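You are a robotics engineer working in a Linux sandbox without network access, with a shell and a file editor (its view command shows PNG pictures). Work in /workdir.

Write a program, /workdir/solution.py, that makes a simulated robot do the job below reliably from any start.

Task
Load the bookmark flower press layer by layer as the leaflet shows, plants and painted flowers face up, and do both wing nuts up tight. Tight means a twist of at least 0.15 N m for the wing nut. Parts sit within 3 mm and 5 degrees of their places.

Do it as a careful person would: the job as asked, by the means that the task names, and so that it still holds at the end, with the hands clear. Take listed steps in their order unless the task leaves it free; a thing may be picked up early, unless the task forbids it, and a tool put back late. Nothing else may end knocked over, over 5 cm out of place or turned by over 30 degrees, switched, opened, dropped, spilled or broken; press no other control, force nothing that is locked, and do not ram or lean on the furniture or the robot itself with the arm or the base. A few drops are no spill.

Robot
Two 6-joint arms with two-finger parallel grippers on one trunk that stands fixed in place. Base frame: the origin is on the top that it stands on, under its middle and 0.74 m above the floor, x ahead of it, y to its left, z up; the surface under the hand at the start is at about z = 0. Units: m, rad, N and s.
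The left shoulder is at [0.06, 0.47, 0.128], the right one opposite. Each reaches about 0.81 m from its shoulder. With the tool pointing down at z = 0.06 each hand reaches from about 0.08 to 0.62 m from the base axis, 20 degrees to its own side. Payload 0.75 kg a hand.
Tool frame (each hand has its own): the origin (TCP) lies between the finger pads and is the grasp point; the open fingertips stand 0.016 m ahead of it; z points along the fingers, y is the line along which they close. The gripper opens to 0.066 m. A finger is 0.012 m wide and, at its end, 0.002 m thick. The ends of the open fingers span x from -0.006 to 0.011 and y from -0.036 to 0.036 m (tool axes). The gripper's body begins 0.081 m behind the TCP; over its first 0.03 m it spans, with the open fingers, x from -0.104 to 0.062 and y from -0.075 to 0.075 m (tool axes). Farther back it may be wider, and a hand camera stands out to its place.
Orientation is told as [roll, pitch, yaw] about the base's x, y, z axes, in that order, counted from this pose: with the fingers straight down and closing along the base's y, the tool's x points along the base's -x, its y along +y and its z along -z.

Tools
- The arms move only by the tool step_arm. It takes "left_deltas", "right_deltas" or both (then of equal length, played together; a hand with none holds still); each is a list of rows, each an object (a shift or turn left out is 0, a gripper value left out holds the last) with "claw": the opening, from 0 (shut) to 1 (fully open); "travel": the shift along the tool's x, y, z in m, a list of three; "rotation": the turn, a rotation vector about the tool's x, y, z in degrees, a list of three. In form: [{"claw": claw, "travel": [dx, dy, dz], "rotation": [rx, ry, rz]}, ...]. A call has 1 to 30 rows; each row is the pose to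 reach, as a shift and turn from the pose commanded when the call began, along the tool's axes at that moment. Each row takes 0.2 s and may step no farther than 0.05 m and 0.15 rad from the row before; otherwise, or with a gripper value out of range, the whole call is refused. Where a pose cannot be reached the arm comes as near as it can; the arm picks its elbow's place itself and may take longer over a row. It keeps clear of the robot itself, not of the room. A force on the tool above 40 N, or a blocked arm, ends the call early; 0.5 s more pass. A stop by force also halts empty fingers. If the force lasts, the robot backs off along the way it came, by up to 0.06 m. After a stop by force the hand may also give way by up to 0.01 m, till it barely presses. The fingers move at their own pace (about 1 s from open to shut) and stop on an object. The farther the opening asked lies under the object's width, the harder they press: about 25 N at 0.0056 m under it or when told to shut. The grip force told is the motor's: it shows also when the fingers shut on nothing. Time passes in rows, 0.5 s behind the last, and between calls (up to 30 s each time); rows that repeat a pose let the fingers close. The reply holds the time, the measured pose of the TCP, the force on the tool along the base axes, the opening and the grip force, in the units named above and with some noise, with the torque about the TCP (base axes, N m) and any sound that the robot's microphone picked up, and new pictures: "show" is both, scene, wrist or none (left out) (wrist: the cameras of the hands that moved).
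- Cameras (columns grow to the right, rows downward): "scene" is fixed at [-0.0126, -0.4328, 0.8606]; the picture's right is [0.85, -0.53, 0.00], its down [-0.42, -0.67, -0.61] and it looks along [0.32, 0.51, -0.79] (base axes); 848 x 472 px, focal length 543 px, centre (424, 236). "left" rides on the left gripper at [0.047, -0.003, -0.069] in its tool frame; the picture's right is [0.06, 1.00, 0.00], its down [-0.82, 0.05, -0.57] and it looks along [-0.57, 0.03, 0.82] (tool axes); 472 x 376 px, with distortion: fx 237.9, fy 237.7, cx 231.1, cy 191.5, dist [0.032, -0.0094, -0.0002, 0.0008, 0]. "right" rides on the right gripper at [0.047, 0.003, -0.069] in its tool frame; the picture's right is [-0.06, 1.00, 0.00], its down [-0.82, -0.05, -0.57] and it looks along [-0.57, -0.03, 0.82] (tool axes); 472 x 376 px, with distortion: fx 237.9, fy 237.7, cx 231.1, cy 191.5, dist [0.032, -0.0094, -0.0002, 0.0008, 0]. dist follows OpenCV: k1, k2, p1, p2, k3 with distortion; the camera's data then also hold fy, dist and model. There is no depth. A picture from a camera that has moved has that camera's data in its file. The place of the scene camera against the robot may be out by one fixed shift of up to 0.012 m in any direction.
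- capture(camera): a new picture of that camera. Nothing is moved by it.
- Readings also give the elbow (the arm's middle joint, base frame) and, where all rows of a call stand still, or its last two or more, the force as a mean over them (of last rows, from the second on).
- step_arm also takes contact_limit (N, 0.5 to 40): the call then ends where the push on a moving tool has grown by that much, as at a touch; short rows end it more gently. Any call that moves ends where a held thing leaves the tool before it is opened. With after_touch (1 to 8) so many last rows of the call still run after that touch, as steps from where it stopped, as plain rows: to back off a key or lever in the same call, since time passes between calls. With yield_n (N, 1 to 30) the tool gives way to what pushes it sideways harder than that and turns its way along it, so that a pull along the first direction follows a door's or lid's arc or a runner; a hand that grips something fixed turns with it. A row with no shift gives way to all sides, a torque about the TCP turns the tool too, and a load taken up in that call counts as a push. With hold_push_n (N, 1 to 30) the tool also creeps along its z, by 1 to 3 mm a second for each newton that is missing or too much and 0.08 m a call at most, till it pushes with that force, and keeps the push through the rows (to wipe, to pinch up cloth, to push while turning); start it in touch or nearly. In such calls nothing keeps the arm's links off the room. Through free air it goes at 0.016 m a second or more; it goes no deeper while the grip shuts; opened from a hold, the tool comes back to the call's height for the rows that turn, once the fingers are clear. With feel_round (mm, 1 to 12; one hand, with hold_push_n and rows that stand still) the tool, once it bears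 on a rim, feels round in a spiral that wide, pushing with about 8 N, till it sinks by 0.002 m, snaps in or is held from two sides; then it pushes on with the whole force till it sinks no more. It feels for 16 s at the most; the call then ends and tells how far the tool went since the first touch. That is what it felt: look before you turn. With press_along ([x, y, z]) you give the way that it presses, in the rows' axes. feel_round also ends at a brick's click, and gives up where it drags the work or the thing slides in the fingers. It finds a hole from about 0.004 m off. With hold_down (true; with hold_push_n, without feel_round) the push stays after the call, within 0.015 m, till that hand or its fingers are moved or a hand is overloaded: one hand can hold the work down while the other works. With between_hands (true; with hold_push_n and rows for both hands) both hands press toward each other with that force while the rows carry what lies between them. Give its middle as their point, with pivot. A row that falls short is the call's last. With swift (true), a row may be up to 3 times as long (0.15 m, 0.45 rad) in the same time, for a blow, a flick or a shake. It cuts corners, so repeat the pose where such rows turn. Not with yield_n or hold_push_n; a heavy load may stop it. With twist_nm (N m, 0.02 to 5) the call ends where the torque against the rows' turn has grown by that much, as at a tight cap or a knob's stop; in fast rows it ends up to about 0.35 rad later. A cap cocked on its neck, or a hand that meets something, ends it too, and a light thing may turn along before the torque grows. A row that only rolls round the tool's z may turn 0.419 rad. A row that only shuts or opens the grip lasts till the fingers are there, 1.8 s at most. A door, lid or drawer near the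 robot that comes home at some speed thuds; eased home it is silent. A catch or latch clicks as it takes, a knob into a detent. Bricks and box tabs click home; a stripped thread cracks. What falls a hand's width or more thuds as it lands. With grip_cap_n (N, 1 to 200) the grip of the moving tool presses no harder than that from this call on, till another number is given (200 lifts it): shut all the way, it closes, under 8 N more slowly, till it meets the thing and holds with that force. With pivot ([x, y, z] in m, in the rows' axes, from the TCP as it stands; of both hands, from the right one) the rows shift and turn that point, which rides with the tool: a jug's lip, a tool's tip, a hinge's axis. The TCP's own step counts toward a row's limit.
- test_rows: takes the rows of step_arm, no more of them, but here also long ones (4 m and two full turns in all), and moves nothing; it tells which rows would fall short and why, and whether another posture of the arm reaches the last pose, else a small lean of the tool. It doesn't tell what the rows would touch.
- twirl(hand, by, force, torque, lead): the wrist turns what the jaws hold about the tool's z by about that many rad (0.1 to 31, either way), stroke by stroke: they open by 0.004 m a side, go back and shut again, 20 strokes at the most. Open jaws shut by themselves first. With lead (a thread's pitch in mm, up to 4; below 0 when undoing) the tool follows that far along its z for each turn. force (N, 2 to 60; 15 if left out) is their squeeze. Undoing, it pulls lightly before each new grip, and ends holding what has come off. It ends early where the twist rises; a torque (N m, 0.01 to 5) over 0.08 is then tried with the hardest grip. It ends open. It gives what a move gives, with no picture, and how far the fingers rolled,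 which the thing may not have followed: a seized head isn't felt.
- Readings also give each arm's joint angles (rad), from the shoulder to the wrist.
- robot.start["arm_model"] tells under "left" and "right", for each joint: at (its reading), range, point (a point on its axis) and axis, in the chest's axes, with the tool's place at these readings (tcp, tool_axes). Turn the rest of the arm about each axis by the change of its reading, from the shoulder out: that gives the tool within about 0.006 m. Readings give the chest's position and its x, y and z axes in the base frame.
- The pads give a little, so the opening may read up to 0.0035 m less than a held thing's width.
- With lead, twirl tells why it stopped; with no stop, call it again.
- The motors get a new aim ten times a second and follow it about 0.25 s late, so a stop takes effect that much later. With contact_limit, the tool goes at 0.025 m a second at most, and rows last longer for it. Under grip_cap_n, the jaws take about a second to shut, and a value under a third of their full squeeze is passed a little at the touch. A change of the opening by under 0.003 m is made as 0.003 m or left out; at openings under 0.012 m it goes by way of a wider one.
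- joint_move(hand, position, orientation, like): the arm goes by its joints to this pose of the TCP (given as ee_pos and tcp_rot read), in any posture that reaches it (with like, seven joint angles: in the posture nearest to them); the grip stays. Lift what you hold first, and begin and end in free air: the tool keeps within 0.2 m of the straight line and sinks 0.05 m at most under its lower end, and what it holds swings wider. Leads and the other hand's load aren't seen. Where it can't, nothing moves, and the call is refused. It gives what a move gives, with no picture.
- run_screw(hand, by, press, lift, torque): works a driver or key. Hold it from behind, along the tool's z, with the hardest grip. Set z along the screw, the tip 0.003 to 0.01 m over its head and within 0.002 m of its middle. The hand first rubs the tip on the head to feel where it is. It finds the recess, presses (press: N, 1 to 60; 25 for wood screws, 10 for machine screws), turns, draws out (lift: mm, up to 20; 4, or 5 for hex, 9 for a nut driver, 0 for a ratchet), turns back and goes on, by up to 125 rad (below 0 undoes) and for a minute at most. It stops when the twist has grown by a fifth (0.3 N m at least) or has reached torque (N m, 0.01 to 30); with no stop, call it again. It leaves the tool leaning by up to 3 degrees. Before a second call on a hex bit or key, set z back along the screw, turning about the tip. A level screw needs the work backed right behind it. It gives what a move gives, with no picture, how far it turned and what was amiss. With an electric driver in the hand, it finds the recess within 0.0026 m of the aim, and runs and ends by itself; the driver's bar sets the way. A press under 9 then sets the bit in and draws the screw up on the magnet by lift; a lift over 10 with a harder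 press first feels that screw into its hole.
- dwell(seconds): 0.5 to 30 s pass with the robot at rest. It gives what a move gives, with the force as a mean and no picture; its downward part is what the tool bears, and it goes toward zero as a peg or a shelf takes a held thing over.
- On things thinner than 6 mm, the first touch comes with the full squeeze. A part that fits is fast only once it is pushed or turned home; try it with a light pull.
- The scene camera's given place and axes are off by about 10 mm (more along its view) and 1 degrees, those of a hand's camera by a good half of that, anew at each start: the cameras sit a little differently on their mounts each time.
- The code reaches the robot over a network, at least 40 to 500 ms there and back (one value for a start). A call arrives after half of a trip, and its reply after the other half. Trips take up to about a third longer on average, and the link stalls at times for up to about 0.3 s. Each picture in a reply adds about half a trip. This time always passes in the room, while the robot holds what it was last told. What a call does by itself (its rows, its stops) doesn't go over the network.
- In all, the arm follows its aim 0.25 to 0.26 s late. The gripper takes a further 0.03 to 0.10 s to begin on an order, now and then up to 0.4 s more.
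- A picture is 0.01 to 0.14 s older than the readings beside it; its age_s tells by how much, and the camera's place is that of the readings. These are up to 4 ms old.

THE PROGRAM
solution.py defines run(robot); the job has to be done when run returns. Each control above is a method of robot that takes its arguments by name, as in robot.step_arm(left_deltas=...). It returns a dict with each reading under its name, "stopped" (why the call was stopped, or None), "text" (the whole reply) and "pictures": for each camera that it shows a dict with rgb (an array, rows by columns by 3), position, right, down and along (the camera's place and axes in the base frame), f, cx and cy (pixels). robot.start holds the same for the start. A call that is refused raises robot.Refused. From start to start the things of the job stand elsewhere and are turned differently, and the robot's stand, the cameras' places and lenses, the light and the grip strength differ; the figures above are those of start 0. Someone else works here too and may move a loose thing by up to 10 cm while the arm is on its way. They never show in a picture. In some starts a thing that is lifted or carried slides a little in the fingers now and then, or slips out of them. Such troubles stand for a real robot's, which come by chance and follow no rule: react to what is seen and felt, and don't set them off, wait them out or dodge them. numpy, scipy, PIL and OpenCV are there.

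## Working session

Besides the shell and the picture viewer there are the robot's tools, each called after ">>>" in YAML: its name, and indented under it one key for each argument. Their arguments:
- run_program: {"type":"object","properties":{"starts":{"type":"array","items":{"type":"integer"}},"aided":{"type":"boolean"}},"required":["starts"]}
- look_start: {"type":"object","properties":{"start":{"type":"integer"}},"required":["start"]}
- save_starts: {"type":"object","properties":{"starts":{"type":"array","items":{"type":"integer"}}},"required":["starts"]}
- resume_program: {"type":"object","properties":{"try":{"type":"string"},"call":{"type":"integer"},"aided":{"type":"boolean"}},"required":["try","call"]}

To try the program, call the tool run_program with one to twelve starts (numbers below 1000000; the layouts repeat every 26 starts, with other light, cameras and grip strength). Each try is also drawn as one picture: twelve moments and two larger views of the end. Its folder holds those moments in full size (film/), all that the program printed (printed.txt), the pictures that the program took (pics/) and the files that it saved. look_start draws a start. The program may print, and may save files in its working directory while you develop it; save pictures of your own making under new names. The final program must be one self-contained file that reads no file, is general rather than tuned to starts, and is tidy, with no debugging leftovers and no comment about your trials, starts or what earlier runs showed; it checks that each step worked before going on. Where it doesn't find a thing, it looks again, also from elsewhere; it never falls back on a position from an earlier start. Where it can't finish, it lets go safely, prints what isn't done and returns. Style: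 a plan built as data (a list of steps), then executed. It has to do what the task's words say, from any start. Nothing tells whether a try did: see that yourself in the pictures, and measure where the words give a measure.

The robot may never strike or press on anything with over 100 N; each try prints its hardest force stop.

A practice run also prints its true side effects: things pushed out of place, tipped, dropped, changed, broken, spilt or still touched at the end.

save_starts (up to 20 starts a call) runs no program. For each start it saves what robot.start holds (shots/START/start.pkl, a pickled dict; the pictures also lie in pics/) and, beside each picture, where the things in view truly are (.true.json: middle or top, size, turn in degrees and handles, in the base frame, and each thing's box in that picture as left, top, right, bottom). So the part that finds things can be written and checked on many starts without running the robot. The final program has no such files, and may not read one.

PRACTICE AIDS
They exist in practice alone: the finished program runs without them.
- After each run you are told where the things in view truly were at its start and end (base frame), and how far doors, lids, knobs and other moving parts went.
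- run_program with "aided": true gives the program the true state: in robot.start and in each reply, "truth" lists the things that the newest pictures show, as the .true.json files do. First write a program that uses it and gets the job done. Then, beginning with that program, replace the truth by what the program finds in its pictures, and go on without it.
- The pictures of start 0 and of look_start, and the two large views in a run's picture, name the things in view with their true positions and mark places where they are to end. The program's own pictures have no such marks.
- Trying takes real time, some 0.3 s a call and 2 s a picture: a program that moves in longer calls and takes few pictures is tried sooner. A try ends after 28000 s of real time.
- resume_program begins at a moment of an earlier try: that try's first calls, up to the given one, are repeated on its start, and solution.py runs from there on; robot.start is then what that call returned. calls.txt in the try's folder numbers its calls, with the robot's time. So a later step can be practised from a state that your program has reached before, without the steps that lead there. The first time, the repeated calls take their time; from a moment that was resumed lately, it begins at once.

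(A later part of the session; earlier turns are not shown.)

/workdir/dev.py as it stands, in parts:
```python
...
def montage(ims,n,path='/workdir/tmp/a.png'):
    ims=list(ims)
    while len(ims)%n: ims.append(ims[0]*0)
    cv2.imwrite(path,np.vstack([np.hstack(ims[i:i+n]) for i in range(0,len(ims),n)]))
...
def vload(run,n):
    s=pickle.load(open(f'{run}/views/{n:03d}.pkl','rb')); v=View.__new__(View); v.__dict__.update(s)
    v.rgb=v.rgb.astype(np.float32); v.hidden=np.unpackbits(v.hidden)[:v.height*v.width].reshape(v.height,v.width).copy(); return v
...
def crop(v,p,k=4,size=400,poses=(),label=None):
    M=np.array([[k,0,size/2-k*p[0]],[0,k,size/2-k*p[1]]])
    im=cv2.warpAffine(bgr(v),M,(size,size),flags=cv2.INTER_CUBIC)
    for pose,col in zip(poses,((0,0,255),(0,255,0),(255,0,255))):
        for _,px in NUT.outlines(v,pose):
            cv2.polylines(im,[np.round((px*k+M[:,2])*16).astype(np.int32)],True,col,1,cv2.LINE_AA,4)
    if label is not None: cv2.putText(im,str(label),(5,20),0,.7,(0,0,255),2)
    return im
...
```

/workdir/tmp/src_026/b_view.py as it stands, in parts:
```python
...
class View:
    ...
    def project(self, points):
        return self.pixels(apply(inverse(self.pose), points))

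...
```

```bash
cd /workdir && cat src/o_screw.py src/z_main.py src/w_debug.py
```

```text
# ---------------------------------------------------------------- doing the wing nuts up

class Screwed:
    """A wing nut on its bolt: the arm that turns it, its pose, and the angle it has been turned by."""

    PITCH = 0.001
    FREE_HEIGHT = BOLT_TOP - 0.0018

    def __init__(self, arm, pose):
        self.arm, self.pose = arm, flat_frame(*pose[:3, 3], yaw_of(pose))
        self.turned = max(0.0, 2 * np.pi * (self.FREE_HEIGHT - pose[2, 3]) / self.PITCH)

    def turn(self, angle):
        self.turned += angle
        self.pose = self.pose @ flat_frame(0, 0, -self.PITCH * angle / (2 * np.pi), -angle)


class Fastener(NutHandler):
    """Starts a wing nut on its bolt, then runs it down and tightens it while the other hand holds the press.

    The nut is run down by the ends of its wings. That grip twists out before the nut is tight, so for the
    last part the fingers stand between the wings and push their faces.
    """

    PUSH_GAP, CLEAR_GAP, FINGER_MIDDLE, PUSH_ANGLE = 0.018, 0.043, 0.002, 0.75
    TOOL_OVER_NUT = 0.0208
    ROLL, FAST, SLOW = 2.6, 0.41, 0.14
    SQUARE = 0.05
    SNUG, TIGHT = 0.12, 0.36

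    def over_bolt(self, arm, end, roll):
        """The tool straight down over a bolt, with its last joint at this angle."""
        place = (*self.bolt(end)[:2], 0.09)
        joints = arm.joints_for(tool_at(place, 0.0))
        if joints is None:
            raise Trouble(f'the {arm.hand} hand cannot reach its bolt')
        joints[5] = arm.clockwise * roll
        return tool_at(place, yaw_of(arm.pose_at(joints)) + np.pi)

    def set_on_bolt(self, grasp, end):
        """Lowers a held nut onto the bolt's tip; tells whether it sits there, and square."""
        arm = grasp.arm

        def tool(bottom):
            yaw = yaw_of(self.over_bolt(arm, end, -self.ROLL) @ grasp.held)
            return flat_frame(*self.bolt(end)[:2], bottom, yaw) @ inverse(grasp.held)

        if angle_between(grasp.held[:3, 2], [0, 0, -1]) > 0.09:
            raise Trouble('the wing nut has tipped in the fingers')
        view = arm.over_to(tool(BOLT_TOP + 0.035))
        self.see_held(grasp, NUT, view)
        NUT.hide(view, view.tool @ grasp.held)
        if not self.see_press(view):
            raise Trouble('the press is not where it was')
        self.see_held(grasp, NUT, arm.go_and_look(tool(BOLT_TOP + 0.007), pace=0.008))
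        for _ in range(3):
            mouths = apply(grasp.held, NUT.mouths())
            arm.settle(tool(BOLT_TOP), mouths, (0.0005, 0.0015, 0.018), above=0.004)
            if self.see_held(grasp, NUT, arm.look()) < 0.0006:
                break
        arm.dip(mouths, Screwed.FREE_HEIGHT)
        self.see_held(grasp, NUT, arm.look())
        pose = arm.pose @ grasp.held
        error = pose[:3, 3] - self.bolt(end)
        trace('dipped', error * 1e3, pose[:2, 2] * 1e3, arm.force)
        return error[2] < -0.0007 and np.linalg.norm(error[:2]) < 0.002 and np.linalg.norm(pose[:2, 2]) < self.SQUARE

    def start_nut(self, grasp, end):
        """Sets a held nut on its bolt, gives it most of a turn and lets go."""
        arm = grasp.arm
        self.use(arm)
        for _ in range(5):
            if self.set_on_bolt(grasp, end):
                self.carried, self.brought, before = None, grasp, arm.roll
                self.see_held(grasp, NUT, arm.look(arm.roll_to(self.ROLL, 0.25, show=True)))
                nut = self.nuts[end] = Screwed(arm, arm.pose @ grasp.held)
                nut.turned = arm.roll - before
                trace('started', (nut.pose[:3, 3] - self.bolt(end)) * 1e3, (arm.pose @ grasp.held)[:2, 2] * 1e3, arm.force, arm.twist)
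                arm.grip(self.CLEAR_GAP)
                return nut
            arm.rise(arm.pose[2, 3] + 0.012, pace=0.004)
        raise Trouble('the wing nut does not go onto its bolt')

    def steady_press(self, end):
        """The hand on the other side takes the top board by its end, leaning out of the turning hand's sweep."""
        arm = self.own_arm(-end)
        top = raised(self.press, self.stack_top) @ flat_frame(0, 0, 0, (end < 0) * np.pi)
        tool = top @ tool_at((-0.075, 0, -0.009), 0.0, 0.8) @ frame(None, (-0.003, 0, 0.004 - TIP))
        self.busy.add(arm)
        before = self.press
        if not self.see_press(arm.over_to(shifted(tool, [0, 0, 0.035]), claw=FULL_GAP)):
            raise Trouble('the press is not where it was')
        moved = self.press @ inverse(before)
        self.close_on(Grasp(arm, moved @ tool, moved @ top, 2 * BOARD.half[1], FULL_GAP), 25)
        arm.bear_down(0.015)

    @staticmethod
    def see_nut_on_bolt(views, guess):
        """The pose of a nut that stands on a bolt near the guess; None where there is none."""
        spread = np.array([0.002, 0.002, 0.0015, 0.004, 0.004, 0.15])
        fits = [fit_outline(views, NUT, guess, spread, (6, 4, 3, 2, 2))[:2]]
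        turned = [guess @ flat_frame(0, 0, 0, yaw) for yaw in np.arange(0, np.pi, 0.1)]
        for view in views[::-1]:
            if max(fit[1] for fit in fits) < 0.7:
                fits.append(fit_outline(views, NUT, NUT.slide(view, turned, 25), 2 * spread, (6, 4, 3, 2, 2))[:2])
        pose, share = max(fits, key=lambda fit: fit[1])
        trace('on bolt', pose[:3, 3] * 1e3, 'off', (pose - guess)[:3, 3] * 1e3, '%.0f' % np.degrees(wrap(yaw_of(pose) - yaw_of(guess), np.pi)), ['%.2f' % fit[1] for fit in fits])
        if share > 0.75 or (share > 0.45 and is_brass(views[-1], pose)):
            return flat_frame(*pose[:3, 3], yaw_of(pose))
        return None

    def come_round(self, nut, across, lowest, offset=0.0):
        """Opens the hand and winds it round to the first angle above lowest at which it meets the wings.

        across is the angle from the wings to the tool's x, and offset where along that x the nut is to be.
        """
        arm = nut.arm
        first = arm.look()
        for _ in range(3):
            roll = lowest + (arm.roll + yaw_of(arm.pose) - yaw_of(nut.pose) - across - lowest) % np.pi
            view = arm.look(arm.roll_to(roll, self.FAST, claw=self.CLEAR_GAP, show=True))
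            pose = self.see_nut_on_bolt([first, view], nut.pose)
            if pose is None:
                first = arm.look(arm.roll_to(roll - 2 * np.sign(roll), self.FAST, show=True))
                continue
            nut.pose = pose
            askew = wrap(yaw_of(pose) + across - yaw_of(arm.pose), np.pi)
            if abs(askew) < 0.15:
                tool = tool_at(pose[:3, 3] + [0, 0, self.TOOL_OVER_NUT], yaw_of(arm.pose) + np.pi + askew)
                aim = arm.aim
                arm.settle(tool @ frame(None, (-offset, 0, 0)), [(0, 0, 0.009)], (0.0013, 0.002, 0.05), tries=8)
                if arm.aim is not aim:
                    arm.bear_down(0.0)
                return
        raise Trouble('the wing nut does not stand on its bolt')

    def stroke(self, nut, angle, pace, **options):
        """Shuts the fingers on the ends of the wings and turns them; tells whether the nut went along freely."""
        arm, before = nut.arm, nut.arm.roll
        try:
            arm.roll_to(before + angle, pace, hold=1, claw=0.0, **options)
            free = abs(arm.gap - self.WIDTH) < 0.004
        except Trouble:
            free = False
        nut.turn(arm.roll - before)
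        trace('stroke', '%.2f of %.2f' % (arm.roll - before, angle), 'turned %.1f' % nut.turned, free, 'twist %.2f' % arm.twist, 'gap %.1f' % (arm.gap * 1e3), arm.force)
        if not free:
            arm.grip(self.CLEAR_GAP)
        return free

    def run_down(self, nut):
        """Turns a nut till it bears; tells whether it is then down on its washer, rather than jammed higher up."""
        seat, stopped_at = self.stack_top + WASHER.height, -np.inf
        for _ in range(30):
            self.come_round(nut, np.pi / 2, -self.ROLL)
            wary = nut.turned < max(10, stopped_at + 1) or nut.pose[2, 3] < seat + 0.001
            if not self.stroke(nut, self.ROLL - nut.arm.roll, self.SLOW if wary else self.FAST, twist_nm=self.SNUG):
                if nut.pose[2, 3] < seat + 0.0015:
                    return True
                if nut.turned < stopped_at + 1:
                    return False
                stopped_at = nut.turned
        raise Trouble('the wing nut does not run down')

    def back_off(self, nut, end):
        """Unscrews a jammed nut and lifts it off its bolt; gives the grasp on it."""
        arm, grasp = nut.arm, self.brought
        for _ in range(20):
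            self.come_round(nut, np.pi / 2, self.ROLL + 0.2 - np.pi)
            angle = arm.roll + self.ROLL
            if -0.5 < nut.turned - angle < 1.5:
                angle = nut.turned - 1.5
            if self.stroke(nut, -angle, 0.25) and nut.turned < 0:
                grasp.held = inverse(arm.pose) @ nut.pose
                self.carried = grasp
                del self.nuts[end]
                arm.rise(arm.pose[2, 3] + 0.012, pace=0.003)
                self.own_arm(-end).grip(FULL_GAP)
                self.see_held(grasp, NUT, arm.look())
                return grasp
        raise Trouble('the jammed wing nut does not come off')

    def wrench(self, arm):
        """Turns on in small steps till the twist is reached; gives the twist that the nut has borne twice."""
        twists = [0.0, 0.0]
        while min(twists[-2:]) < self.TIGHT and len(twists) < 20 and arm.roll < self.ROLL + 0.3:
            arm.swivel(0.03 if twists[-1] < self.TIGHT else 0.002, self.FINGER_MIDDLE, 0.015)
            twists.append(arm.twist)
            trace('wrench', 'roll %.3f' % arm.roll, 'lag', (arm.aim - arm.joints) * 1e3, 'twist %.2f' % arm.twist, 'gap %.1f' % (arm.gap * 1e3), arm.force)
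        return min(twists[-2:])

    def tighten(self, nut):
        """Pushes the faces of the wings round till the nut is tight; gives the twist."""
        arm = nut.arm
        for _ in range(8):
            self.come_round(nut, 0.0, -self.ROLL, self.FINGER_MIDDLE)
            arm.grip(self.PUSH_GAP)
            before = arm.roll
            try:
                arm.swivel(self.ROLL - before, self.FINGER_MIDDLE, 0.06, twist_nm=self.SNUG)
                bears = arm.twist > self.SNUG + 0.05
            except Trouble:
                bears = True
            twist = self.wrench(arm) if bears else 0.0
            nut.turn(max(0.0, arm.roll - before - self.PUSH_ANGLE))
            trace('pushed', '%.2f' % (arm.roll - before), twist)
            arm.grip(self.CLEAR_GAP)
            if twist >= self.TIGHT:
                return twist
        raise Trouble('the wing nut does not come tight')

    def return_to_nut(self, end):
        """Looks whether a nut stands on this bolt, and if so brings the open hand down round it."""
        arm, known = self.own_arm(end), self.nuts.pop(end, None)
        self.use(arm)
        for rolls in ((-1.5, 1.5), (-2.5, 0.5))[:2 if known else 1]:
            views = [arm.over_to(shifted(self.over_bolt(arm, end, rolls[0]), [0, 0, 0.02]), claw=self.CLEAR_GAP),
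                     arm.look(arm.roll_to(rolls[1], self.FAST, show=True))]
            guess = known.pose if known else flat_frame(*self.bolt(end)[:2], Screwed.FREE_HEIGHT, 0.0)
            pose = self.see_nut_on_bolt(views, guess)
            if pose is not None:
                nut = self.nuts[end] = known or Screwed(arm, pose)
                nut.pose = pose
                arm.go(frame(arm.pose[:3, :3], pose[:3, 3] + [0, 0, self.TOOL_OVER_NUT]), pace=0.006)
                arm.bear_down(0.0)
                return nut
        return None

    def let_go(self):
        """Opens both hands where they are and lifts them clear."""
        for arm in self.arms:
            arm.sag = arm.SAG.copy()
            arm.grip(FULL_GAP)
        for arm in self.arms:
            arm.rise(TRAVEL_HEIGHT + 0.01, pace=0.015)

    def fasten(self, kind, end):
        """Does the wing nut at this end up tight, fetching it first if it is not on its bolt yet."""
        if self.retrying:
            self.take_stock(kind, end)
        nut = self.return_to_nut(end) if self.retrying else None
        nut = nut or self.start_nut(self.fetch_nut(end), end)
        for _ in range(4):
            self.steady_press(end)
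            if self.run_down(nut):
                twist = self.tighten(nut)
                self.let_go()
                self.see_press(nut.arm.look())
                print(f'The {nut.arm.hand} wing nut is tight with {twist:.2f} N m.')
                return
            nut = self.start_nut(self.back_off(nut, end), end)
        raise Trouble('the wing nut jams on its bolt')


# ---------------------------------------------------------------- the job

RIGHT, BOTH, LEFT = -1, 0, 1
BOLTS = {RIGHT: 'the right bolt', BOTH: 'both bolts', LEFT: 'the left bolt'}

PLAN = [
    ('lay', 'card', BOTH),
    ('lay', 'pansy sheet', BOTH),
    ('lay', 'blotter', BOTH),
    ('lay', 'card', BOTH),
    ('lay', 'fern sheet', BOTH),
    ('lay', 'blotter', BOTH),
    ('lay', 'top board', BOTH),
    ('lay', 'washer', RIGHT),
    ('lay', 'washer', LEFT),
    ('fasten', 'wing nut', RIGHT),
    ('fasten', 'wing nut', LEFT),
]

MISHAPS = (Trouble, ValueError, cv2.error)


class Job(Fastener):
    """Carries the steps out, and takes a step up again after a mishap."""

    TRIES = 10

    def free_hands(self):
        """Puts down what is still held, then opens the hands and lifts them."""
        grasp, self.carried = self.carried, None
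        if grasp is not None and grasp.holds:
            self.put_back(grasp)
        self.let_go()

    def get_ready(self):
        self.find_mat()
        for arm in self.arms:
            self.take_bearings(arm)

    def carry_out(self, action, kind, end):
        self.missed = []
        for attempt in range(self.TRIES):
            try:
                self.retrying = attempt > 0
                if self.retrying:
                    self.free_hands()
                for arm in self.arms:
                    if arm.lost or attempt % 4 == 3:
                        self.use(arm)
                        self.take_bearings(arm)
                getattr(self, action)(kind, end)
                return
            except MISHAPS as trouble:
                trace('TROUBLE', trouble, '' if isinstance(trouble, Trouble) else __import__('traceback').format_exc())
                show_truth('')
                print(f'Trouble with the {kind}: {trouble}.')
        raise Trouble(f'the {kind} did not go into its place')

    def finish(self):
        """Leaves the hands open and clear of the work."""
        self.free_hands()
        for arm in self.arms:
            if arm.mount is not None:
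                self.rest(arm)


def run(robot):
    job, steps = Job(robot), list(PLAN)
    try:
        job.get_ready()
        while steps:
            trace('=== STEP', steps[0])
            job.carry_out(*steps[0])
            show_truth('press', steps[0][1])
            steps.pop(0)
            save_state(job, len(PLAN) - len(steps))
        print('The press is loaded and both wing nuts are tight.')
    except MISHAPS as trouble:
        print(f'Stopped: {trouble}. Not done:')
        for action, kind, end in steps:
            print(f'- {action} the {kind} on {BOLTS[end]}')
    try:
        job.finish()
    except MISHAPS as trouble:
        print(f'The hands may not be clear: {trouble}.')

import os
import pickle

DEBUG = {'calls': 0, 'log': None, 'views': 0, 'time': 0}


def trace(*words, view=None):
    if DEBUG.get('offline'):
        return
    if DEBUG['log'] is None:
        DEBUG['log'] = open('trace.txt', 'w', buffering=1)
        os.makedirs('views', exist_ok=True)
    text = ' '.join(np.array2string(w, precision=1 if np.abs(w).max() > 0.9 else 3, suppress_small=True, max_line_width=300)
                    if isinstance(w, np.ndarray) and w.size else str(w) for w in words)
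    if view is not None:
        DEBUG['views'] += 1
        view.number = DEBUG['views']
        state = dict(view.__dict__, rgb=view.rgb.astype(np.uint8), hidden=np.packbits(view.hidden))
        pickle.dump(state, open('views/%03d.pkl' % DEBUG['views'], 'wb'))
        text = 'v%d ' % DEBUG['views'] + text
    DEBUG['log'].write('c%d t%.0f %s\n' % (DEBUG['calls'], DEBUG['time'], text))


def record(control, arguments, reply):
    DEBUG['calls'] += 1
    DEBUG['time'] = reply.get('time', 0)
    if 'truth' in reply:
        DEBUG['truth'] = reply['truth']
    plain = ('_ee_pos', '_tcp_rot', '_contact_force', '_torque', '_finger_gap', '_grip_force', '_joint angles', '_elbow',
             'chest ', 'time:', 'joints allow', 'pictures', '_mean force', 'truth', 'taken')
    extra = [line for line in reply['text'].split('\n') if line and not any(p in line[:30] for p in plain)]
    if extra or reply['stopped']:
        trace('NOTE', control, reply['stopped'], extra)


def show_truth(*names):
    for t in DEBUG.get('truth', []):
        if any(n in t['name'] for n in names):
            trace('   TRUTH', t['name'], t['centre'], t.get('yaw'), t.get('tilt'), {k: v for k, v in t.items() if k not in ('name', 'centre', 'yaw', 'tilt', 'size', 'box', 'foot_top_z')} or '')


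class _Saver(pickle.Pickler):
    def persistent_id(self, obj):
        if obj is self.robot:
            return 'robot'
        for name, value in globals().items():
            if value is obj and name.isupper() and not isinstance(obj, (int, float, str, tuple, list, dict, np.ndarray)):
                return name
        if isinstance(obj, type) and globals().get(obj.__name__) is obj and obj.__name__ != 'Rotation':
            return obj.__name__
        return None


def save_state(job, label):
    with open('state_%s.pkl' % label, 'wb') as file:
        saver = _Saver(file)
        saver.robot = job.rig.robot
        saver.dump((DEBUG['calls'], job))
    trace('STATE', label, 'saved at call', DEBUG['calls'])


def load_state(robot, path):
    class Loader_(pickle.Unpickler):
        def persistent_load(self, name):
            return robot if name == 'robot' else globals()[name]
    DEBUG['calls'], job = Loader_(open(path, 'rb')).load()
    return job


def trace_joints(arm, rows):
    if DEBUG.get('offline'):
        return
    if 'jlog' not in DEBUG:
        DEBUG['jlog'] = open('joints.txt', 'w', buffering=1)
    last = DEBUG.get('last' + arm.hand, (arm.aim, arm.joints))
    DEBUG['last' + arm.hand] = (arm.aim.copy(), arm.joints.copy())
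    f = lambda v: ' '.join('%6.1f' % x for x in v * 1e3)
    DEBUG['jlog'].write('c%d %s n%d daim %s | dq %s | lag %s | sag %s | gap %.1f F %s\n' % (DEBUG['calls'], arm.hand[0], len(rows), f(arm.aim - last[0]), f(arm.joints - last[1]), f(arm.aim - arm.joints), f(arm.sag), arm.gap * 1e3, arm.force))
```

```bash
cd /workdir && ls runs | tail -15; ls runs/027_start126; cat dev.py; grep -n "STEP\|TROUBLE\| nut \|plan\|set down\|noted\|take nut" runs/027_start126/trace.txt | sed -n '/fasten/,$p' | cut -c1-220 | head -90
```

```text
026_start118
026_start119
026_start121
027_start104
027_start109
027_start110
027_start111
027_start112
027_start113
027_start115
027_start117
027_start120
027_start123
027_start125
027_start126
calls.txt
film
film.png
joints.txt
pics
printed.txt
solution.py
state_1.pkl
state_10.pkl
state_2.pkl
state_3.pkl
state_4.pkl
state_5.pkl
state_6.pkl
state_7.pkl
state_8.pkl
state_9.pkl
trace.txt
views
import glob,pickle,json,os
for f in sorted(glob.glob('/workdir/src/[a-w]_*.py')): exec(compile(open(f).read(),f,'exec'))
np.set_printoptions(precision=4,suppress=True,linewidth=170)
def load(path):
    p=json.load(open(path[:-4]+'.json')); p['rgb']=cv2.imread(path)[...,::-1]; return View(p)
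def bgr(v,k=1):
    im=np.ascontiguousarray(v.rgb[...,::-1]).astype(np.uint8)
    return cv2.resize(im,None,fx=k,fy=k,interpolation=cv2.INTER_CUBIC) if k!=1 else im
def dots(im,pts,col=(0,0,255),k=1,r=0):
    for p in np.reshape(pts,(-1,2)):
        if np.abs(p).max()<5000: cv2.circle(im,tuple(np.round((p+.5)*k-.5).astype(int)),r,col,-1)
    return im
def montage(ims,n,path='/workdir/tmp/a.png'):
    ims=list(ims)
    while len(ims)%n: ims.append(ims[0]*0)
    cv2.imwrite(path,np.vstack([np.hstack(ims[i:i+n]) for i in range(0,len(ims),n)]))
def rectify(v,z,x0,x1,y0,y1,res):
    X,Y=np.meshgrid(np.arange(x1,x0,-res),np.arange(y1,y0,-res),indexing='ij')
    px=v.project(np.stack([X,Y,X*0+z],-1)).astype(np.float32)
    return cv2.remap(bgr(v),px[...,0],px[...,1],cv2.INTER_CUBIC)
SPREAD=np.array([.02,.02,.02,.08,.08,.08])
def tool(r,h): return frame(Rotation.from_euler('xyz',r[h+'_tcp_rot']).as_matrix()@TOOL_DOWN,r[h+'_ee_pos'])
MATY={0:.035,20:.035,14:.085,19:.085,22:.085}
def matpose(s): return flat_frame(.375,MATY.get(s%26,-.015),0,0)
NOM=[(STRIP,flat_frame(x,y,.021,np.pi/2)) for x in(-.1,-.005,.09) for y in(-.255,.255)]+[(BASE,flat_frame(-.015,0,.022,np.pi/2)),(BOARD,flat_frame(.095,0,.02,np.pi/2))]
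DEBUG['offline']=True
def vload(run,n):
    s=pickle.load(open(f'{run}/views/{n:03d}.pkl','rb')); v=View.__new__(View); v.__dict__.update(s)
    v.rgb=v.rgb.astype(np.float32); v.hidden=np.unpackbits(v.hidden)[:v.height*v.width].reshape(v.height,v.width).copy(); return v
def lastrun(s=None): return sorted(glob.glob('/workdir/runs/*_start%s'%('*' if s is None else s)))[-1]
def allviews():
    out=[]
    for s in pickle.load(open('/workdir/tmp/V.pkl','rb')):
        v=View.__new__(View); v.__dict__.update(s); v.rgb=v.rgb.astype(np.float32); out.append(v)
    return out
def show(run,ns,k=1.3,n=3):
    ims=[]
    for i in ns:
        im=bgr(vload(run,i),k); cv2.putText(im,str(i),(5,20),0,.7,(0,0,255),2); ims.append(im)
    montage(ims,n)
def crop(v,p,k=4,size=400,poses=(),label=None):
    M=np.array([[k,0,size/2-k*p[0]],[0,k,size/2-k*p[1]]])
    im=cv2.warpAffine(bgr(v),M,(size,size),flags=cv2.INTER_CUBIC)
    for pose,col in zip(poses,((0,0,255),(0,255,0),(255,0,255))):
        for _,px in NUT.outlines(v,pose):
            cv2.polylines(im,[np.round((px*k+M[:,2])*16).astype(np.int32)],True,col,1,cv2.LINE_AA,4)
    if label is not None: cv2.putText(im,str(label),(5,20),0,.7,(0,0,255),2)
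    return im
def tips(run,ns,k=3,size=480,n=4,z=.012):
    run=glob.glob('/workdir/runs/'+run+'*')[0]
    montage([crop(v,v.project(apply(v.tool,[0,0,z])),k,size,label=i) for i in ns for v in [vload(run,i)]],n)
248:c232 t376 === STEP ('fasten', 'wing nut', -1)
250:c233 t379 noted [('wing nut', [-106.0, 66.0, 8.0]), ('wing nut', [-118.0, -137.0, 10.0])]
253:c235 t388 noted [('wing nut', [-115.0, -132.0, 12.0])]
254:c235 t388 noted [('wing nut', [-115.0, -132.0, 14.0])]
255:c235 t388 nut [-115.3 -132.2   14. ] axis [0.3 1.  0. ] wings [ 0.9 -0.3 -0.3] 0.88
256:c235 t388 plan 0.95 1.5707963267948966 pinch 0.00
258:c236 t398 take nut left lean 0 moved [-0.2 -0.6 -0.2  6.3  4.4  6.8] grip [ 3.  0. 11.] 0.14999999999999988
264:c241 t406 set down (-0.11, 0.125) axis [0.499 0.867 0.   ] wings [ 0.828 -0.476 -0.296] 1.5707963267948966 0.02610713318556117
269:c248 t420 noted [('wing nut', [-114.0, 118.0, 10.0])]
272:c250 t428 noted [('wing nut', [-105.0, 69.0, 13.0]), ('wing nut', [-114.0, 121.0, 11.0])]
273:c250 t428 noted [('wing nut', [-104.0, 69.0, 13.0])]
274:c250 t428 nut [-104.5   68.9   13.8] axis [ 0.514  0.857 -0.016] wings [ 0.828 -0.501 -0.253] 0.89
275:c250 t428 plan 0.95 1.5707963267948966 pinch 0.01
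277:c251 t436 take nut left lean 0 moved [-0.4 -0.4 -0.3  4.7  4.7  6.9] grip [ 3.  0. 11.] 0.14999999999999988
283:c256 t444 set down (0.07, 0.11) axis [-0.  1.  0.] wings [ 1.   0.  -0.3] 1.5707963267948966 0.053915572560444505
288:c263 t458 noted [('wing nut', [68.0, 106.0, 16.0])]
291:c265 t465 noted [('wing nut', [68.0, 106.0, 15.0])]
292:c265 t465 noted [('wing nut', [68.0, 105.0, 14.0])]
293:c265 t465 nut [ 67.8 106.1  16.8] axis [ 0.086  0.896 -0.436] wings [-1.   0.1 -0. ] 0.88
294:c265 t465 plan 0.81 -1.5707963267948966 pinch 0.04
296:c266 t475 take nut left lean 30 moved [-0.   0.3 -0.2 -2.   2.   0.5] grip [-0.  -0.  13.5] 0.0
302:c276 t487 set down (0.08, -0.05) axis [0. 1. 0.] wings [-1.   0.  -0.3] -1.5707963267948966 0.006521985689965338
307:c281 t499 noted [('wing nut', [81.0, -57.0, 7.0])]
310:c284 t513 noted [('wing nut', [-114.0, 119.0, 13.0])]
311:c284 t513 noted [('wing nut', [-114.0, 118.0, 11.0])]
312:c284 t513 nut [-113.5  119.    14.8] axis [ 0.495  0.866 -0.074] wings [-0.823  0.494  0.281] 0.79
313:c284 t513 plan 0.78 0 pinch 0.01
315:c286 t525 take nut left lean 38 moved [ 0.1  0.   0.1  0.1 -2.8  4.6] grip [ 0.9  0.  12.3] 0.22499999999999995
321:c292 t534 set down (-0.11, -0.08) axis [0.2 0.  1. ] wings [-0.2  1.   0. ] 0 0.7780735849950622
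326:c298 t550 noted [('wing nut', [-111.0, -79.0, 8.0])]
329:c300 t557 noted [('wing nut', [-110.0, -79.0, 8.0]), ('wing nut', [85.0, -59.0, 15.0])]
330:c300 t557 noted [('wing nut', [-110.0, -79.0, 8.0])]
331:c300 t557 nut [-110.2  -79.1    7.9] axis [-0. -0.  1.] wings [-0.2  1.   0. ] 0.93
333:c302 t565 take nut right lean 0 moved [ 0.1  0.  -0.1 -0.3  0.   1.1] grip [-0.  0.  9.] 0.1
437:c423 t0 === STEP ('fasten', 'wing nut', 1)
439:c427 t805 noted [('wing nut', [80.0, -62.0, 12.0])]
441:c428 t807 noted [('wing nut', [80.0, -62.0, 11.0])]
443:c429 t810 noted [('wing nut', [80.0, -57.0, 17.0])]
445:c430 t812 noted [('wing nut', [80.0, -62.0, 12.0])]
447:c431 t815 noted [('wing nut', [80.0, -63.0, 11.0])]
449:c432 t817 noted [('wing nut', [81.0, -60.0, 15.0])]
451:c433 t819 noted [('wing nut', [77.0, -58.0, 15.0])]
452:c433 t819 TROUBLE the wing nut is not to be made out 
455:c436 t825 noted [('wing nut', [82.0, -54.0, 18.0]), ('wing nut', [-23.0, 20.0, 63.0])]
461:c440 t840 noted [('wing nut', [80.0, -59.0, 16.0])]
462:c440 t840 noted [('wing nut', [78.0, -63.0, 14.0])]
464:c441 t845 noted [('wing nut', [78.0, -62.0, 13.0]), ('wing nut', [-22.0, 15.0, 55.0]), ('wing nut', [-19.0, -18.0, 56.0])]
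467:c443 t853 noted []
468:c443 t853 noted []
471:c446 t867 noted [('wing nut', [79.0, -59.0, 16.0])]
472:c446 t867 noted []
474:c447 t876 noted [('wing nut', [81.0, -59.0, 16.0]), ('wing nut', [-22.0, 15.0, 55.0]), ('wing nut', [-19.0, -18.0, 56.0])]
477:c449 t885 noted []
478:c449 t885 noted [('wing nut', [83.0, -61.0, 11.0])]
481:c451 t891 noted [('wing nut', [81.0, -60.0, 12.0])]
482:c451 t891 noted [('wing nut', [82.0, -60.0, 15.0])]
483:c451 t891 TROUBLE the wing nut is not to be made out 
486:c455 t902 noted [('wing nut', [82.0, -60.0, 14.0]), ('wing nut', [-23.0, 19.0, 62.0])]
492:c459 t919 noted [('wing nut', [82.0, -61.0, 11.0]), ('wing nut', [-6.0, -5.0, 59.0])]
493:c459 t919 noted [('wing nut', [82.0, -61.0, 11.0])]
496:c461 t928 noted [('wing nut', [81.0, -60.0, 13.0])]
497:c461 t928 noted [('wing nut', [81.0, -61.0, 11.0])]
499:c462 t932 noted [('wing nut', [78.0, -60.0, 14.0]), ('wing nut', [-13.0, 25.0, 52.0]), ('wing nut', [-19.0, -18.0, 56.0])]
502:c465 t944 noted []
503:c465 t944 noted []
506:c467 t951 noted [('wing nut', [79.0, -59.0, 15.0])]
507:c467 t951 noted [('wing nut', [81.0, -59.0, 14.0])]
509:c468 t959 noted [('wing nut', [81.0, -59.0, 17.0]), ('wing nut', [1.0, 17.0, 58.0]), ('wing nut', [-2.0, -13.0, 62.0])]
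512:c470 t966 noted [('wing nut', [82.0, -61.0, 10.0])]
513:c470 t966 noted [('wing nut', [83.0, -63.0, 9.0])]
516:c472 t975 noted [('wing nut', [77.0, -58.0, 18.0])]
517:c472 t975 noted [('wing nut', [80.0, -61.0, 11.0])]
518:c472 t975 TROUBLE the wing nut is not to be made out 
520:c476 t986 noted []
522:c478 t994 noted []
525:c480 t1006 noted [('wing nut', [80.0, -56.0, 21.0]), ('wing nut', [1.0, 20.0, 62.0]), ('wing nut', [-22.0, -14.0, 62.0])]
531:c484 t1021 noted []
532:c484 t1021 noted [('wing nut', [80.0, -62.0, 11.0])]
535:c486 t1028 noted [('wing nut', [80.0, -60.0, 13.0])]
536:c486 t1028 noted [('wing nut', [81.0, -61.0, 11.0])]
538:c487 t1032 noted [('wing nut', [80.0, -63.0, 10.0]), ('wing nut', [1.0, 17.0, 58.0])]
541:c490 t1044 noted [('wing nut', [81.0, -60.0, 12.0])]
542:c490 t1044 noted []
544:c491 t1052 noted [('wing nut', [84.0, -64.0, 10.0]), ('wing nut', [-2.0, -13.0, 63.0])]
547:c493 t1061 noted []
548:c493 t1061 noted [('wing nut', [82.0, -60.0, 11.0])]
550:c494 t1068 noted [('wing nut', [80.0, -62.0, 11.0]), ('wing nut', [-2.0, -13.0, 63.0])]
553:c496 t1074 noted [('wing nut', [79.0, -59.0, 17.0])]
554:c496 t1074 noted [('wing nut', [80.0, -61.0, 11.0])]
555:c496 t1074 TROUBLE the wing nut is not to be made out 
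```

```bash
cd /workdir && cat src/e_nut.py src/g_room.py; grep -n "def find_nuts" -A45 src/f_find.py; grep -n "def fit_nut" -A25 src/*.py | head -50
```

```text
def brassiness(rgb):
    return (rgb[..., 0] - rgb[..., 2]) / (rgb[..., 0] + rgb[..., 2] + 20.0)


def like_nut(rgb):
    """From 0 to 1: how like brass a colour is, be it in the light or dark and greenish where it mirrors the room."""
    red, green = rgb[..., 0] - rgb[..., 2], rgb[..., 1] - rgb[..., 2]
    deep = np.clip(10 * green / (rgb[..., 1] + rgb[..., 2] + 12) - 0.9, 0, 1)
    return deep * np.clip((green - 0.58 * red) / (0.1 * np.abs(red) + 1), 0.15, 1)


class WingNut:
    """A hub with two wings. Its frame: the middle of the hub's underside, x along the wings, z up the bore."""

    HUB = np.array([(6.4, 0.0), (6.75, 0.4), (6.75, 7.2), (6.4, 7.6)]) / 1000
    WING = np.array([(5.4, 2.0), (10.95, 2.95), (16.35, 8.9), (16.3, 14.7),
                     (13.1, 16.55), (8.8, 13.75), (5.4, 7.85)]) / 1000
    THICKNESS = 0.003
    MIDDLE = np.array([0.0, 0.0, 0.008])
    GRIP_HEIGHT = 0.0118
    RESTING_SLOPE = 0.3
    half, height, holes = np.array([0.00675, 0.01635]), 0.0166, np.zeros((1, 3))

    def __init__(self):
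        wing = np.array([(x, side * self.THICKNESS / 2, z) for x, z in self.WING for side in (-1, 1)])
        hub = np.vstack([circle(20)[0] * radius + [0, 0, z] for radius, z in self.HUB])
        self.pieces = [hub, wing, wing * [-1, 1, 1]]
        self.points = np.vstack(self.pieces)
        self.box = self.points.min(0), self.points.max(0)
        self.turns = Rotation.random(3000, random_state=0).as_matrix()
        self.widths = np.array([((self.points - self.MIDDLE) @ way.T @ circle(24)[0].T).max(0) for way in self.turns])

    def mouths(self):
        return self.holes

    def guesses(self, view, blob, z, count):
        """Poses at this height in which the nut would be as wide in all directions as a blob of pixels."""
        middle = view.on_level(blob.mean(0), z)
        sight = middle - view.pose[:3, 3]
        across = unit(np.cross(view.pose[:3, 1], sight))
        axes = np.c_[across, np.cross(unit(sight), across), unit(sight)]
        rays = view.rays(blob) @ view.pose[:3, :3].T @ axes
        ring = circle(24)[0]
        errors = (rays / rays[:, 2:] @ ring.T).max(0) * np.linalg.norm(sight) - self.widths
        shifts = errors @ ring / 12
        errors -= shifts @ ring.T + 0.7 * errors.mean(1, keepdims=True)
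        misses, poses = errors.std(1), []
        while len(poses) < count and misses.min() < 0.0015:
            best = misses.argmin()
            poses.append(frame(axes @ self.turns[best], middle + axes @ shifts[best]) @ frame(None, -self.MIDDLE))
            alike = (self.turns * self.turns[best]).sum(1)
            misses[(np.abs(alike[:, 0]) > 0.9) & (alike[:, 2] > 0.9)] = np.inf
        return poses

    def outlines(self, view, pose):
        """For each convex piece the corners of its outline: as points of the nut, and as pixels."""
        seen = inverse(view.pose) @ pose
        for piece in self.pieces:
            pixels = view.pixels(apply(seen, piece))
            order = cv2.convexHull(pixels.astype(np.float32), returnPoints=False)[:, 0]
            yield piece[order], pixels[order]

    def hide(self, view, pose, margin=3):
        for _, pixels in self.outlines(view, pose):
            view.hide(pixels, margin)

    def mask(self, view, pose):
        inside = np.zeros_like(view.hidden)
        for _, pixels in self.outlines(view, pose):
            cv2.fillPoly(inside, [np.round(np.clip(pixels, -3000, 3000)).astype(np.int32)], 1)
        return inside

    def slide(self, view, poses, reach):
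        """The pose, slid level by up to reach pixels, in which the nut best covers what looks like brass."""
        brass = np.float32(like_nut(cv2.GaussianBlur(view.rgb, (0, 0), 1.0)) * (view.hidden == 0))
        brass = np.pad(brass, reach)
        best = (-np.inf, poses[0])
        for pose in poses:
            inside = self.mask(view, pose)
            around = cv2.dilate(inside, np.ones((11, 11), np.uint8))
            if inside.sum() > 20:
                x, y, width, height = cv2.boundingRect(around)
                pattern = np.float32(inside / inside.sum() - (around - inside) / (around - inside).sum())
                scores = cv2.matchTemplate(brass[y:y + height + 2 * reach, x:x + width + 2 * reach],
                                           pattern[y:y + height, x:x + width], cv2.TM_CCORR)
                shift = np.array(np.unravel_index(scores.argmax(), scores.shape))[::-1] - reach
                middle = apply(pose, self.MIDDLE)
                if scores.max() > best[0]:
                    best = scores.max(), shifted(pose, view.on_level(view.project(middle) + shift, middle[2]) - middle)
        return best[1]

    def find(self, view, pose, reach):
        if apply(inverse(view.pose) @ pose, self.points)[:, 2].min() < 0.02:
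            return NO_EDGES
        pieces = []
        for corners, pixels in self.outlines(view, pose):
            runs = np.roll(pixels, -1, 0) - pixels
            marks = np.r_[0, np.cumsum(np.linalg.norm(runs, axis=1))]
            steps = np.linspace(0, marks[-1], 40, endpoint=False) + marks[-1] / 80
            points = np.stack([np.interp(steps, marks, np.r_[column, column[0]]) for column in corners.T], 1)
            normals = unit(runs[:, ::-1] * [1, -1])
            pieces.append((points, normals[np.searchsorted(marks, steps) - 1], normals, (normals * pixels).sum(1)))
        points, normals = (np.vstack([piece[k] for piece in pieces]) for k in (0, 1))
        pixels = view.project(apply(pose, points))
        shown = view.clear(pixels + 2 * normals) & view.clear(pixels - 2 * normals)
        for _, _, sides, levels in pieces:
            shown &= ((pixels + 1.5 * normals) @ sides.T - levels).max(1) > 0.7
        if shown.sum() < 12:
            return NO_EDGES
        spots, rise = find_edges(view.rgb, pixels[shown], normals[shown], reach,
                                 lambda colours: 0.05 + like_nut(colours), lambda colours: 1.1 - like_nut(colours))
        return points[shown], spots, normals[shown], np.clip(rise / 8, 0, 1) * (rise > 2)


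NUT = WingNut()


# ---------------------------------------------------------------- keeping clear

def box_points(low, high, step):
    """Points over the faces of a box."""
    axes = [np.linspace(a, b, int(np.ceil((b - a) / step)) + 1) for a, b in zip(low, high)]
    points = np.stack(np.meshgrid(*axes), -1).reshape(-1, 3)
    return points[(np.isclose(points, low) | np.isclose(points, high)).any(1)]


BODY = np.vstack([box_points((-0.036, -0.075, -0.111), (0.036, 0.075, -0.081), 0.02),
                  box_points((0.035, -0.016, -0.095), (0.064, 0.016, -0.06), 0.02),
                  box_points((-0.118, -0.026, -0.16), (-0.04, 0.026, -0.1), 0.02),
                  box_points((-0.04, -0.04, -0.24), (0.04, 0.04, -0.111), 0.03)])


def finger_points(gap, depths=(0, 0.004, 0.008, 0.014, 0.021, 0.03, 0.04, 0.05, 0.065, 0.08)):
    """Points over both fingers at these distances from their ends, in the tool's frame."""
    return np.array([(x, side * (gap / 2 + y), TIP - depth) for depth in depths for side in (-1, 1)
                     for x in np.linspace(max(-0.002 - 0.35 * depth, -0.022), min(0.0085 + 0.19 * depth, 0.022), 3)
                     for y in (0, min(0.002 + 0.49 * depth, 0.025))])


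class Block:
    """A box to keep clear of."""

    def __init__(self, pose, low, high):
        self.back = inverse(pose @ frame(None, (np.array(low) + high) / 2))
        self.half = (np.array(high) - low) / 2

    def distance(self, points):
        beyond = np.abs(apply(self.back, points)) - self.half
        return float((np.linalg.norm(np.maximum(beyond, 0), axis=1) + np.minimum(beyond.max(1), 0)).min())


def on_mat(points, margin=0.0):
    return (np.abs(points[:, :2]) < MAT_HALF + margin).all(1)


def cluttered(view, points):
    """The share of the points at which the picture shows something other than bare mat or table."""
    pixels = view.project(points)
    colours = sample(cv2.medianBlur(view.rgb, 5), pixels)
    taken = ~materials(colours)['ground'] & (colours.max(1) > 45) & (blueness(colours) < 0.12)
    return float((taken & view.clear(pixels)).mean())


LEAFLET = Block(frame(turn([0, np.radians(20), 0]), (MAT_HALF[0] + 0.002, 0, 0)), (0, -0.23, 0), (0.1, 0.23, 0.3))
280:def find_nuts(view, floor):
281-    parts = []
282-    for blobs in brass_blobs(view):
283-        if np.linalg.norm(view.on_level(blobs[0].mean(0), floor) - view.pose[:3, 3]) < 0.42:
284-            guesses = [guess for blob in blobs for guess in NUT.guesses(view, blob, floor, 4)]
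285-            pose, share = fit_nut([view], guesses)
286-            if share > 0.55 and is_brass(view, pose):
287-                parts.append(Part('wing nut', pose, share, view, guesses))
288-    return distinct(parts)
src/f_find.py:266:def fit_nut(views, guesses):
src/f_find.py-267-    """The best of the fits from these guesses: the pose and the share of its outline that fits."""
src/f_find.py-268-    fits = [fit_outline(views, NUT, guess, NUT_SPREAD, (6, 4, 3, 2, 2))[:2] for guess in guesses]
src/f_find.py-269-    return max(fits, key=lambda fit: fit[1], default=(None, 0.0))
src/f_find.py-270-
src/f_find.py-271-
src/f_find.py-272-def is_brass(view, pose):
src/f_find.py-273-    """Whether the picture is brass-coloured where a nut at this pose would show."""
src/f_find.py-274-    colours = view.rgb[(NUT.mask(view, pose) > 0) & (view.hidden == 0)]
src/f_find.py-275-    least = np.where(brassiness(colours) > 0.6, 0.57, 0.645)
src/f_find.py-276-    yellow = (colours[:, 1] - colours[:, 2] > least * (colours[:, 0] - colours[:, 2])) & (brassiness(colours) > 0.2)
src/f_find.py-277-    return len(colours) > 20 and yellow.mean() > 0.45
src/f_find.py-278-
src/f_find.py-279-
src/f_find.py-280-def find_nuts(view, floor):
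src/f_find.py-281-    parts = []
src/f_find.py-282-    for blobs in brass_blobs(view):
src/f_find.py-283-        if np.linalg.norm(view.on_level(blobs[0].mean(0), floor) - view.pose[:3, 3]) < 0.42:
src/f_find.py-284-            guesses = [guess for blob in blobs for guess in NUT.guesses(view, blob, floor, 4)]
src/f_find.py-285-            pose, share = fit_nut([view], guesses)
src/f_find.py-286-            if share > 0.55 and is_brass(view, pose):
src/f_find.py-287-                parts.append(Part('wing nut', pose, share, view, guesses))
src/f_find.py-288-    return distinct(parts)
```

```bash
cd /workdir && sed -n 437,500p runs/027_start126/trace.txt | cut -c1-200; python - <<'E'
from dev import *
run='runs/027_start126'
ims=[]
for i in (150,151,155,156,160,161,163,164):
    v=vload(run,i)
    ims.append(crop(v,v.project(np.array([0.08,-0.06,0.015])),4,380,label=i))
montage(ims,4)
E
```

```text
c423 t0 === STEP ('fasten', 'wing nut', 1)
c427 t805 v140 look left n 3004 surprise [-0.1  0.6 -0.2 -0.9  0.7  0.1] odd 2 tool [-41.3 130.7 171.4]
c427 t805 noted [('wing nut', [80.0, -62.0, 12.0])]
c428 t807 v141 look left n 3018 surprise [-0.051  0.016  0.141 -0.444  0.423 -0.075] odd 1 tool [-40.4 129.8 170.3]
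c428 t807 noted [('wing nut', [80.0, -62.0, 11.0])]
c429 t810 v142 look left n 2960 surprise [-0.292 -0.321 -0.131  0.601 -0.841 -0.736] odd 3 tool [-39.5 130.2 170.1]
c429 t810 noted [('wing nut', [80.0, -57.0, 17.0])]
c430 t812 v143 look left n 2997 surprise [-0.3  0.  -0.  -0.1 -1.3 -0.2] odd 1 tool [-39.7 129.8 170.3]
c430 t812 noted [('wing nut', [80.0, -62.0, 12.0])]
c431 t815 v144 look left n 2974 surprise [-0.101  0.009 -0.022  0.309 -0.263 -0.255] odd 0 tool [-40.  129.9 170.1]
c431 t815 noted [('wing nut', [80.0, -63.0, 11.0])]
c432 t817 v145 look left n 2986 surprise [-0.2  0.  -0.   0.3 -0.1  1.7] odd 4 tool [-40.1 130.  170.2]
c432 t817 noted [('wing nut', [81.0, -60.0, 15.0])]
c433 t819 v146 look left n 2992 surprise [ 0.1  0.2  0.1 -0.6 -0.9 -1.2] odd 5 tool [-40.3 129.8 170.4]
c433 t819 noted [('wing nut', [77.0, -58.0, 15.0])]
c433 t819 TROUBLE the wing nut is not to be made out 
c436 t825 v147 look left n 2325 surprise [ 0.1 -0.1 -0.2  1.6 -0.1  0.6] odd 3 tool [-12.3  46.4 139.4]
c436 t825 press [-10.8   1. ] 1.00 [-10.8   1.3] 90.89 1.00 ['1.00', '1.00', '1.00']
c436 t825 noted [('wing nut', [82.0, -54.0, 18.0]), ('wing nut', [-23.0, 20.0, 63.0])]
c437 t831 v148 look left n 1558 surprise [-0.  -0.4 -0.2 -1.7 -0.4 -1. ] odd 2 tool [-11.4  83.7 110.7]
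c438 t834 v149 look left n 2034 surprise [ 0.3  0.4  0.2 -0.8  1.1  0.6] odd 2 tool [-11.3  84.2 109.6]
c438 t834 on bolt [ 1.9 88.6 68.2] off [14.   4.4  2. ] -7 ['0.05', '0.13', '0.14']
c439 t838 v150 look left n 1833 surprise [-0.1 -0.1  0.2  1.9  0.3  0.5] odd 2 tool [ -6.7   7.1 112.6]
c440 t840 v151 look left n 1635 surprise [-0.2 -0.1 -0.3 -1.7 -0.2 -0.3] odd 2 tool [ -7.5   7.4 113.1]
c440 t840 noted [('wing nut', [80.0, -59.0, 16.0])]
c440 t840 noted [('wing nut', [78.0, -63.0, 14.0])]
c441 t845 v152 look left n 3002 surprise [ 0.1  0.3  0.2 -0.  -0.7  0.9] odd 1 tool [-39.4 130.4 170. ]
c441 t845 noted [('wing nut', [78.0, -62.0, 13.0]), ('wing nut', [-22.0, 15.0, 55.0]), ('wing nut', [-19.0, -18.0, 56.0])]
c442 t851 v153 look left n 1519 surprise [ 0.1 -0.5 -0.2  0.4  0.7 -0.9] odd 2 tool [-30.1  17.3 105.7]
c443 t853 v154 look left n 751 surprise [0.098 0.305 0.066 0.526 0.468 0.549] odd 1 tool [-29.   16.2 105. ]
c443 t853 noted []
c443 t853 noted []
c445 t865 v155 look left n 1449 surprise [-0.3 -0.4  0.4 -1.2 -0.2 -0.2] odd 1 tool [-11.8   0.8 110. ]
c446 t867 v156 look left n 1446 surprise [-0.2  0.3  0.1 -0.5 -1.2 -0.8] odd 2 tool [-13.3  -0.1 109.9]
c446 t867 noted [('wing nut', [79.0, -59.0, 16.0])]
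c446 t867 noted []
c447 t876 v157 look left n 2987 surprise [-0.2  0.3 -0.1  1.5  1.7  1.3] odd 2 tool [-39.1 131.  171.5]
c447 t876 noted [('wing nut', [81.0, -59.0, 16.0]), ('wing nut', [-22.0, 15.0, 55.0]), ('wing nut', [-19.0, -18.0, 56.0])]
c448 t882 v158 look left n 1657 surprise [-0.1 -0.4 -0.   0.4 -1.   0.1] odd 1 tool [ -0.3  23.7 105. ]
c449 t885 v159 look left n 922 surprise [ 0.001 -0.21   0.02   0.475  0.582  0.122] odd 0 tool [ -2.7  22.6 105.8]
c449 t885 noted []
c449 t885 noted [('wing nut', [83.0, -61.0, 11.0])]
c450 t889 v160 look left n 1342 surprise [ 0.1  0.2  0.1 -0.6 -1.2 -0.6] odd 1 tool [  3.  -13.4 109.9]
c451 t891 v161 look left n 510 surprise [ 0.171  0.068 -0.354  0.374  0.674  0.594] odd 1 tool [  1.  -15.  108.1]
c451 t891 noted [('wing nut', [81.0, -60.0, 12.0])]
c451 t891 noted [('wing nut', [82.0, -60.0, 15.0])]
c451 t891 TROUBLE the wing nut is not to be made out 
c455 t902 v162 look left n 2334 surprise [-0.153 -0.03  -0.017  0.413  0.237  0.11 ] odd 0 tool [-10.4  45.  138.9]
c455 t902 press [-10.8   1. ] 1.00 [-10.8   1.2] 90.89 1.00 ['1.00', '1.00', '1.00']
c455 t902 noted [('wing nut', [82.0, -60.0, 14.0]), ('wing nut', [-23.0, 19.0, 62.0])]
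c456 t908 v163 look left n 1661 surprise [ 0.006 -0.281  0.102 -0.425  0.507 -0.529] odd 1 tool [-11.3  84.8 112. ]
c457 t911 v164 look left n 2040 surprise [ 0.2  0.6  0.2  0.6 -1.7  0.9] odd 2 tool [-11.1  85.2 110.8]
c457 t911 on bolt [ 1.9 88.9 68. ] off [14.   4.7  1.8] -7 ['0.05', '0.13', '0.18']
c458 t916 v165 look left n 1733 surprise [-0.1  0.   0.1  0.2  1.3 -0.4] odd 1 tool [ -0.7  11.7 111.7]
c459 t919 v166 look left n 977 surprise [ 0.  -0.3 -0.1 -1.3 -0.9  0.6] odd 1 tool [ -1.9  10.5 112.5]
c459 t919 noted [('wing nut', [82.0, -61.0, 11.0]), ('wing nut', [-6.0, -5.0, 59.0])]
c459 t919 noted [('wing nut', [82.0, -61.0, 11.0])]
c460 t926 v167 look left n 1813 surprise [-0.194  0.071 -0.01   0.631 -0.776 -0.089] odd 1 tool [-18.1 -25.1 110. ]
c461 t928 v168 look left n 1443 surprise [ 0.  -0.1  0.   0.1 -0.1 -1.2] odd 1 tool [-15.6 -23.7 108.7]
c461 t928 noted [('wing nut', [81.0, -60.0, 13.0])]
c461 t928 noted [('wing nut', [81.0, -61.0, 11.0])]
c462 t932 v169 look left n 2946 surprise [ 0.1  0.3  0.1 -0.5  0.8  1.3] odd 2 tool [-37.4 131.5 173.9]
c462 t932 noted [('wing nut', [78.0, -60.0, 14.0]), ('wing nut', [-13.0, 25.0, 52.0]), ('wing nut', [-19.0, -18.0, 56.0])]
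c464 t942 v170 look left n 1806 surprise [-0.1 -0.4  0.1 -1.6 -0.5 -0.8] odd 1 tool [-13.9  32.8 106. ]
```

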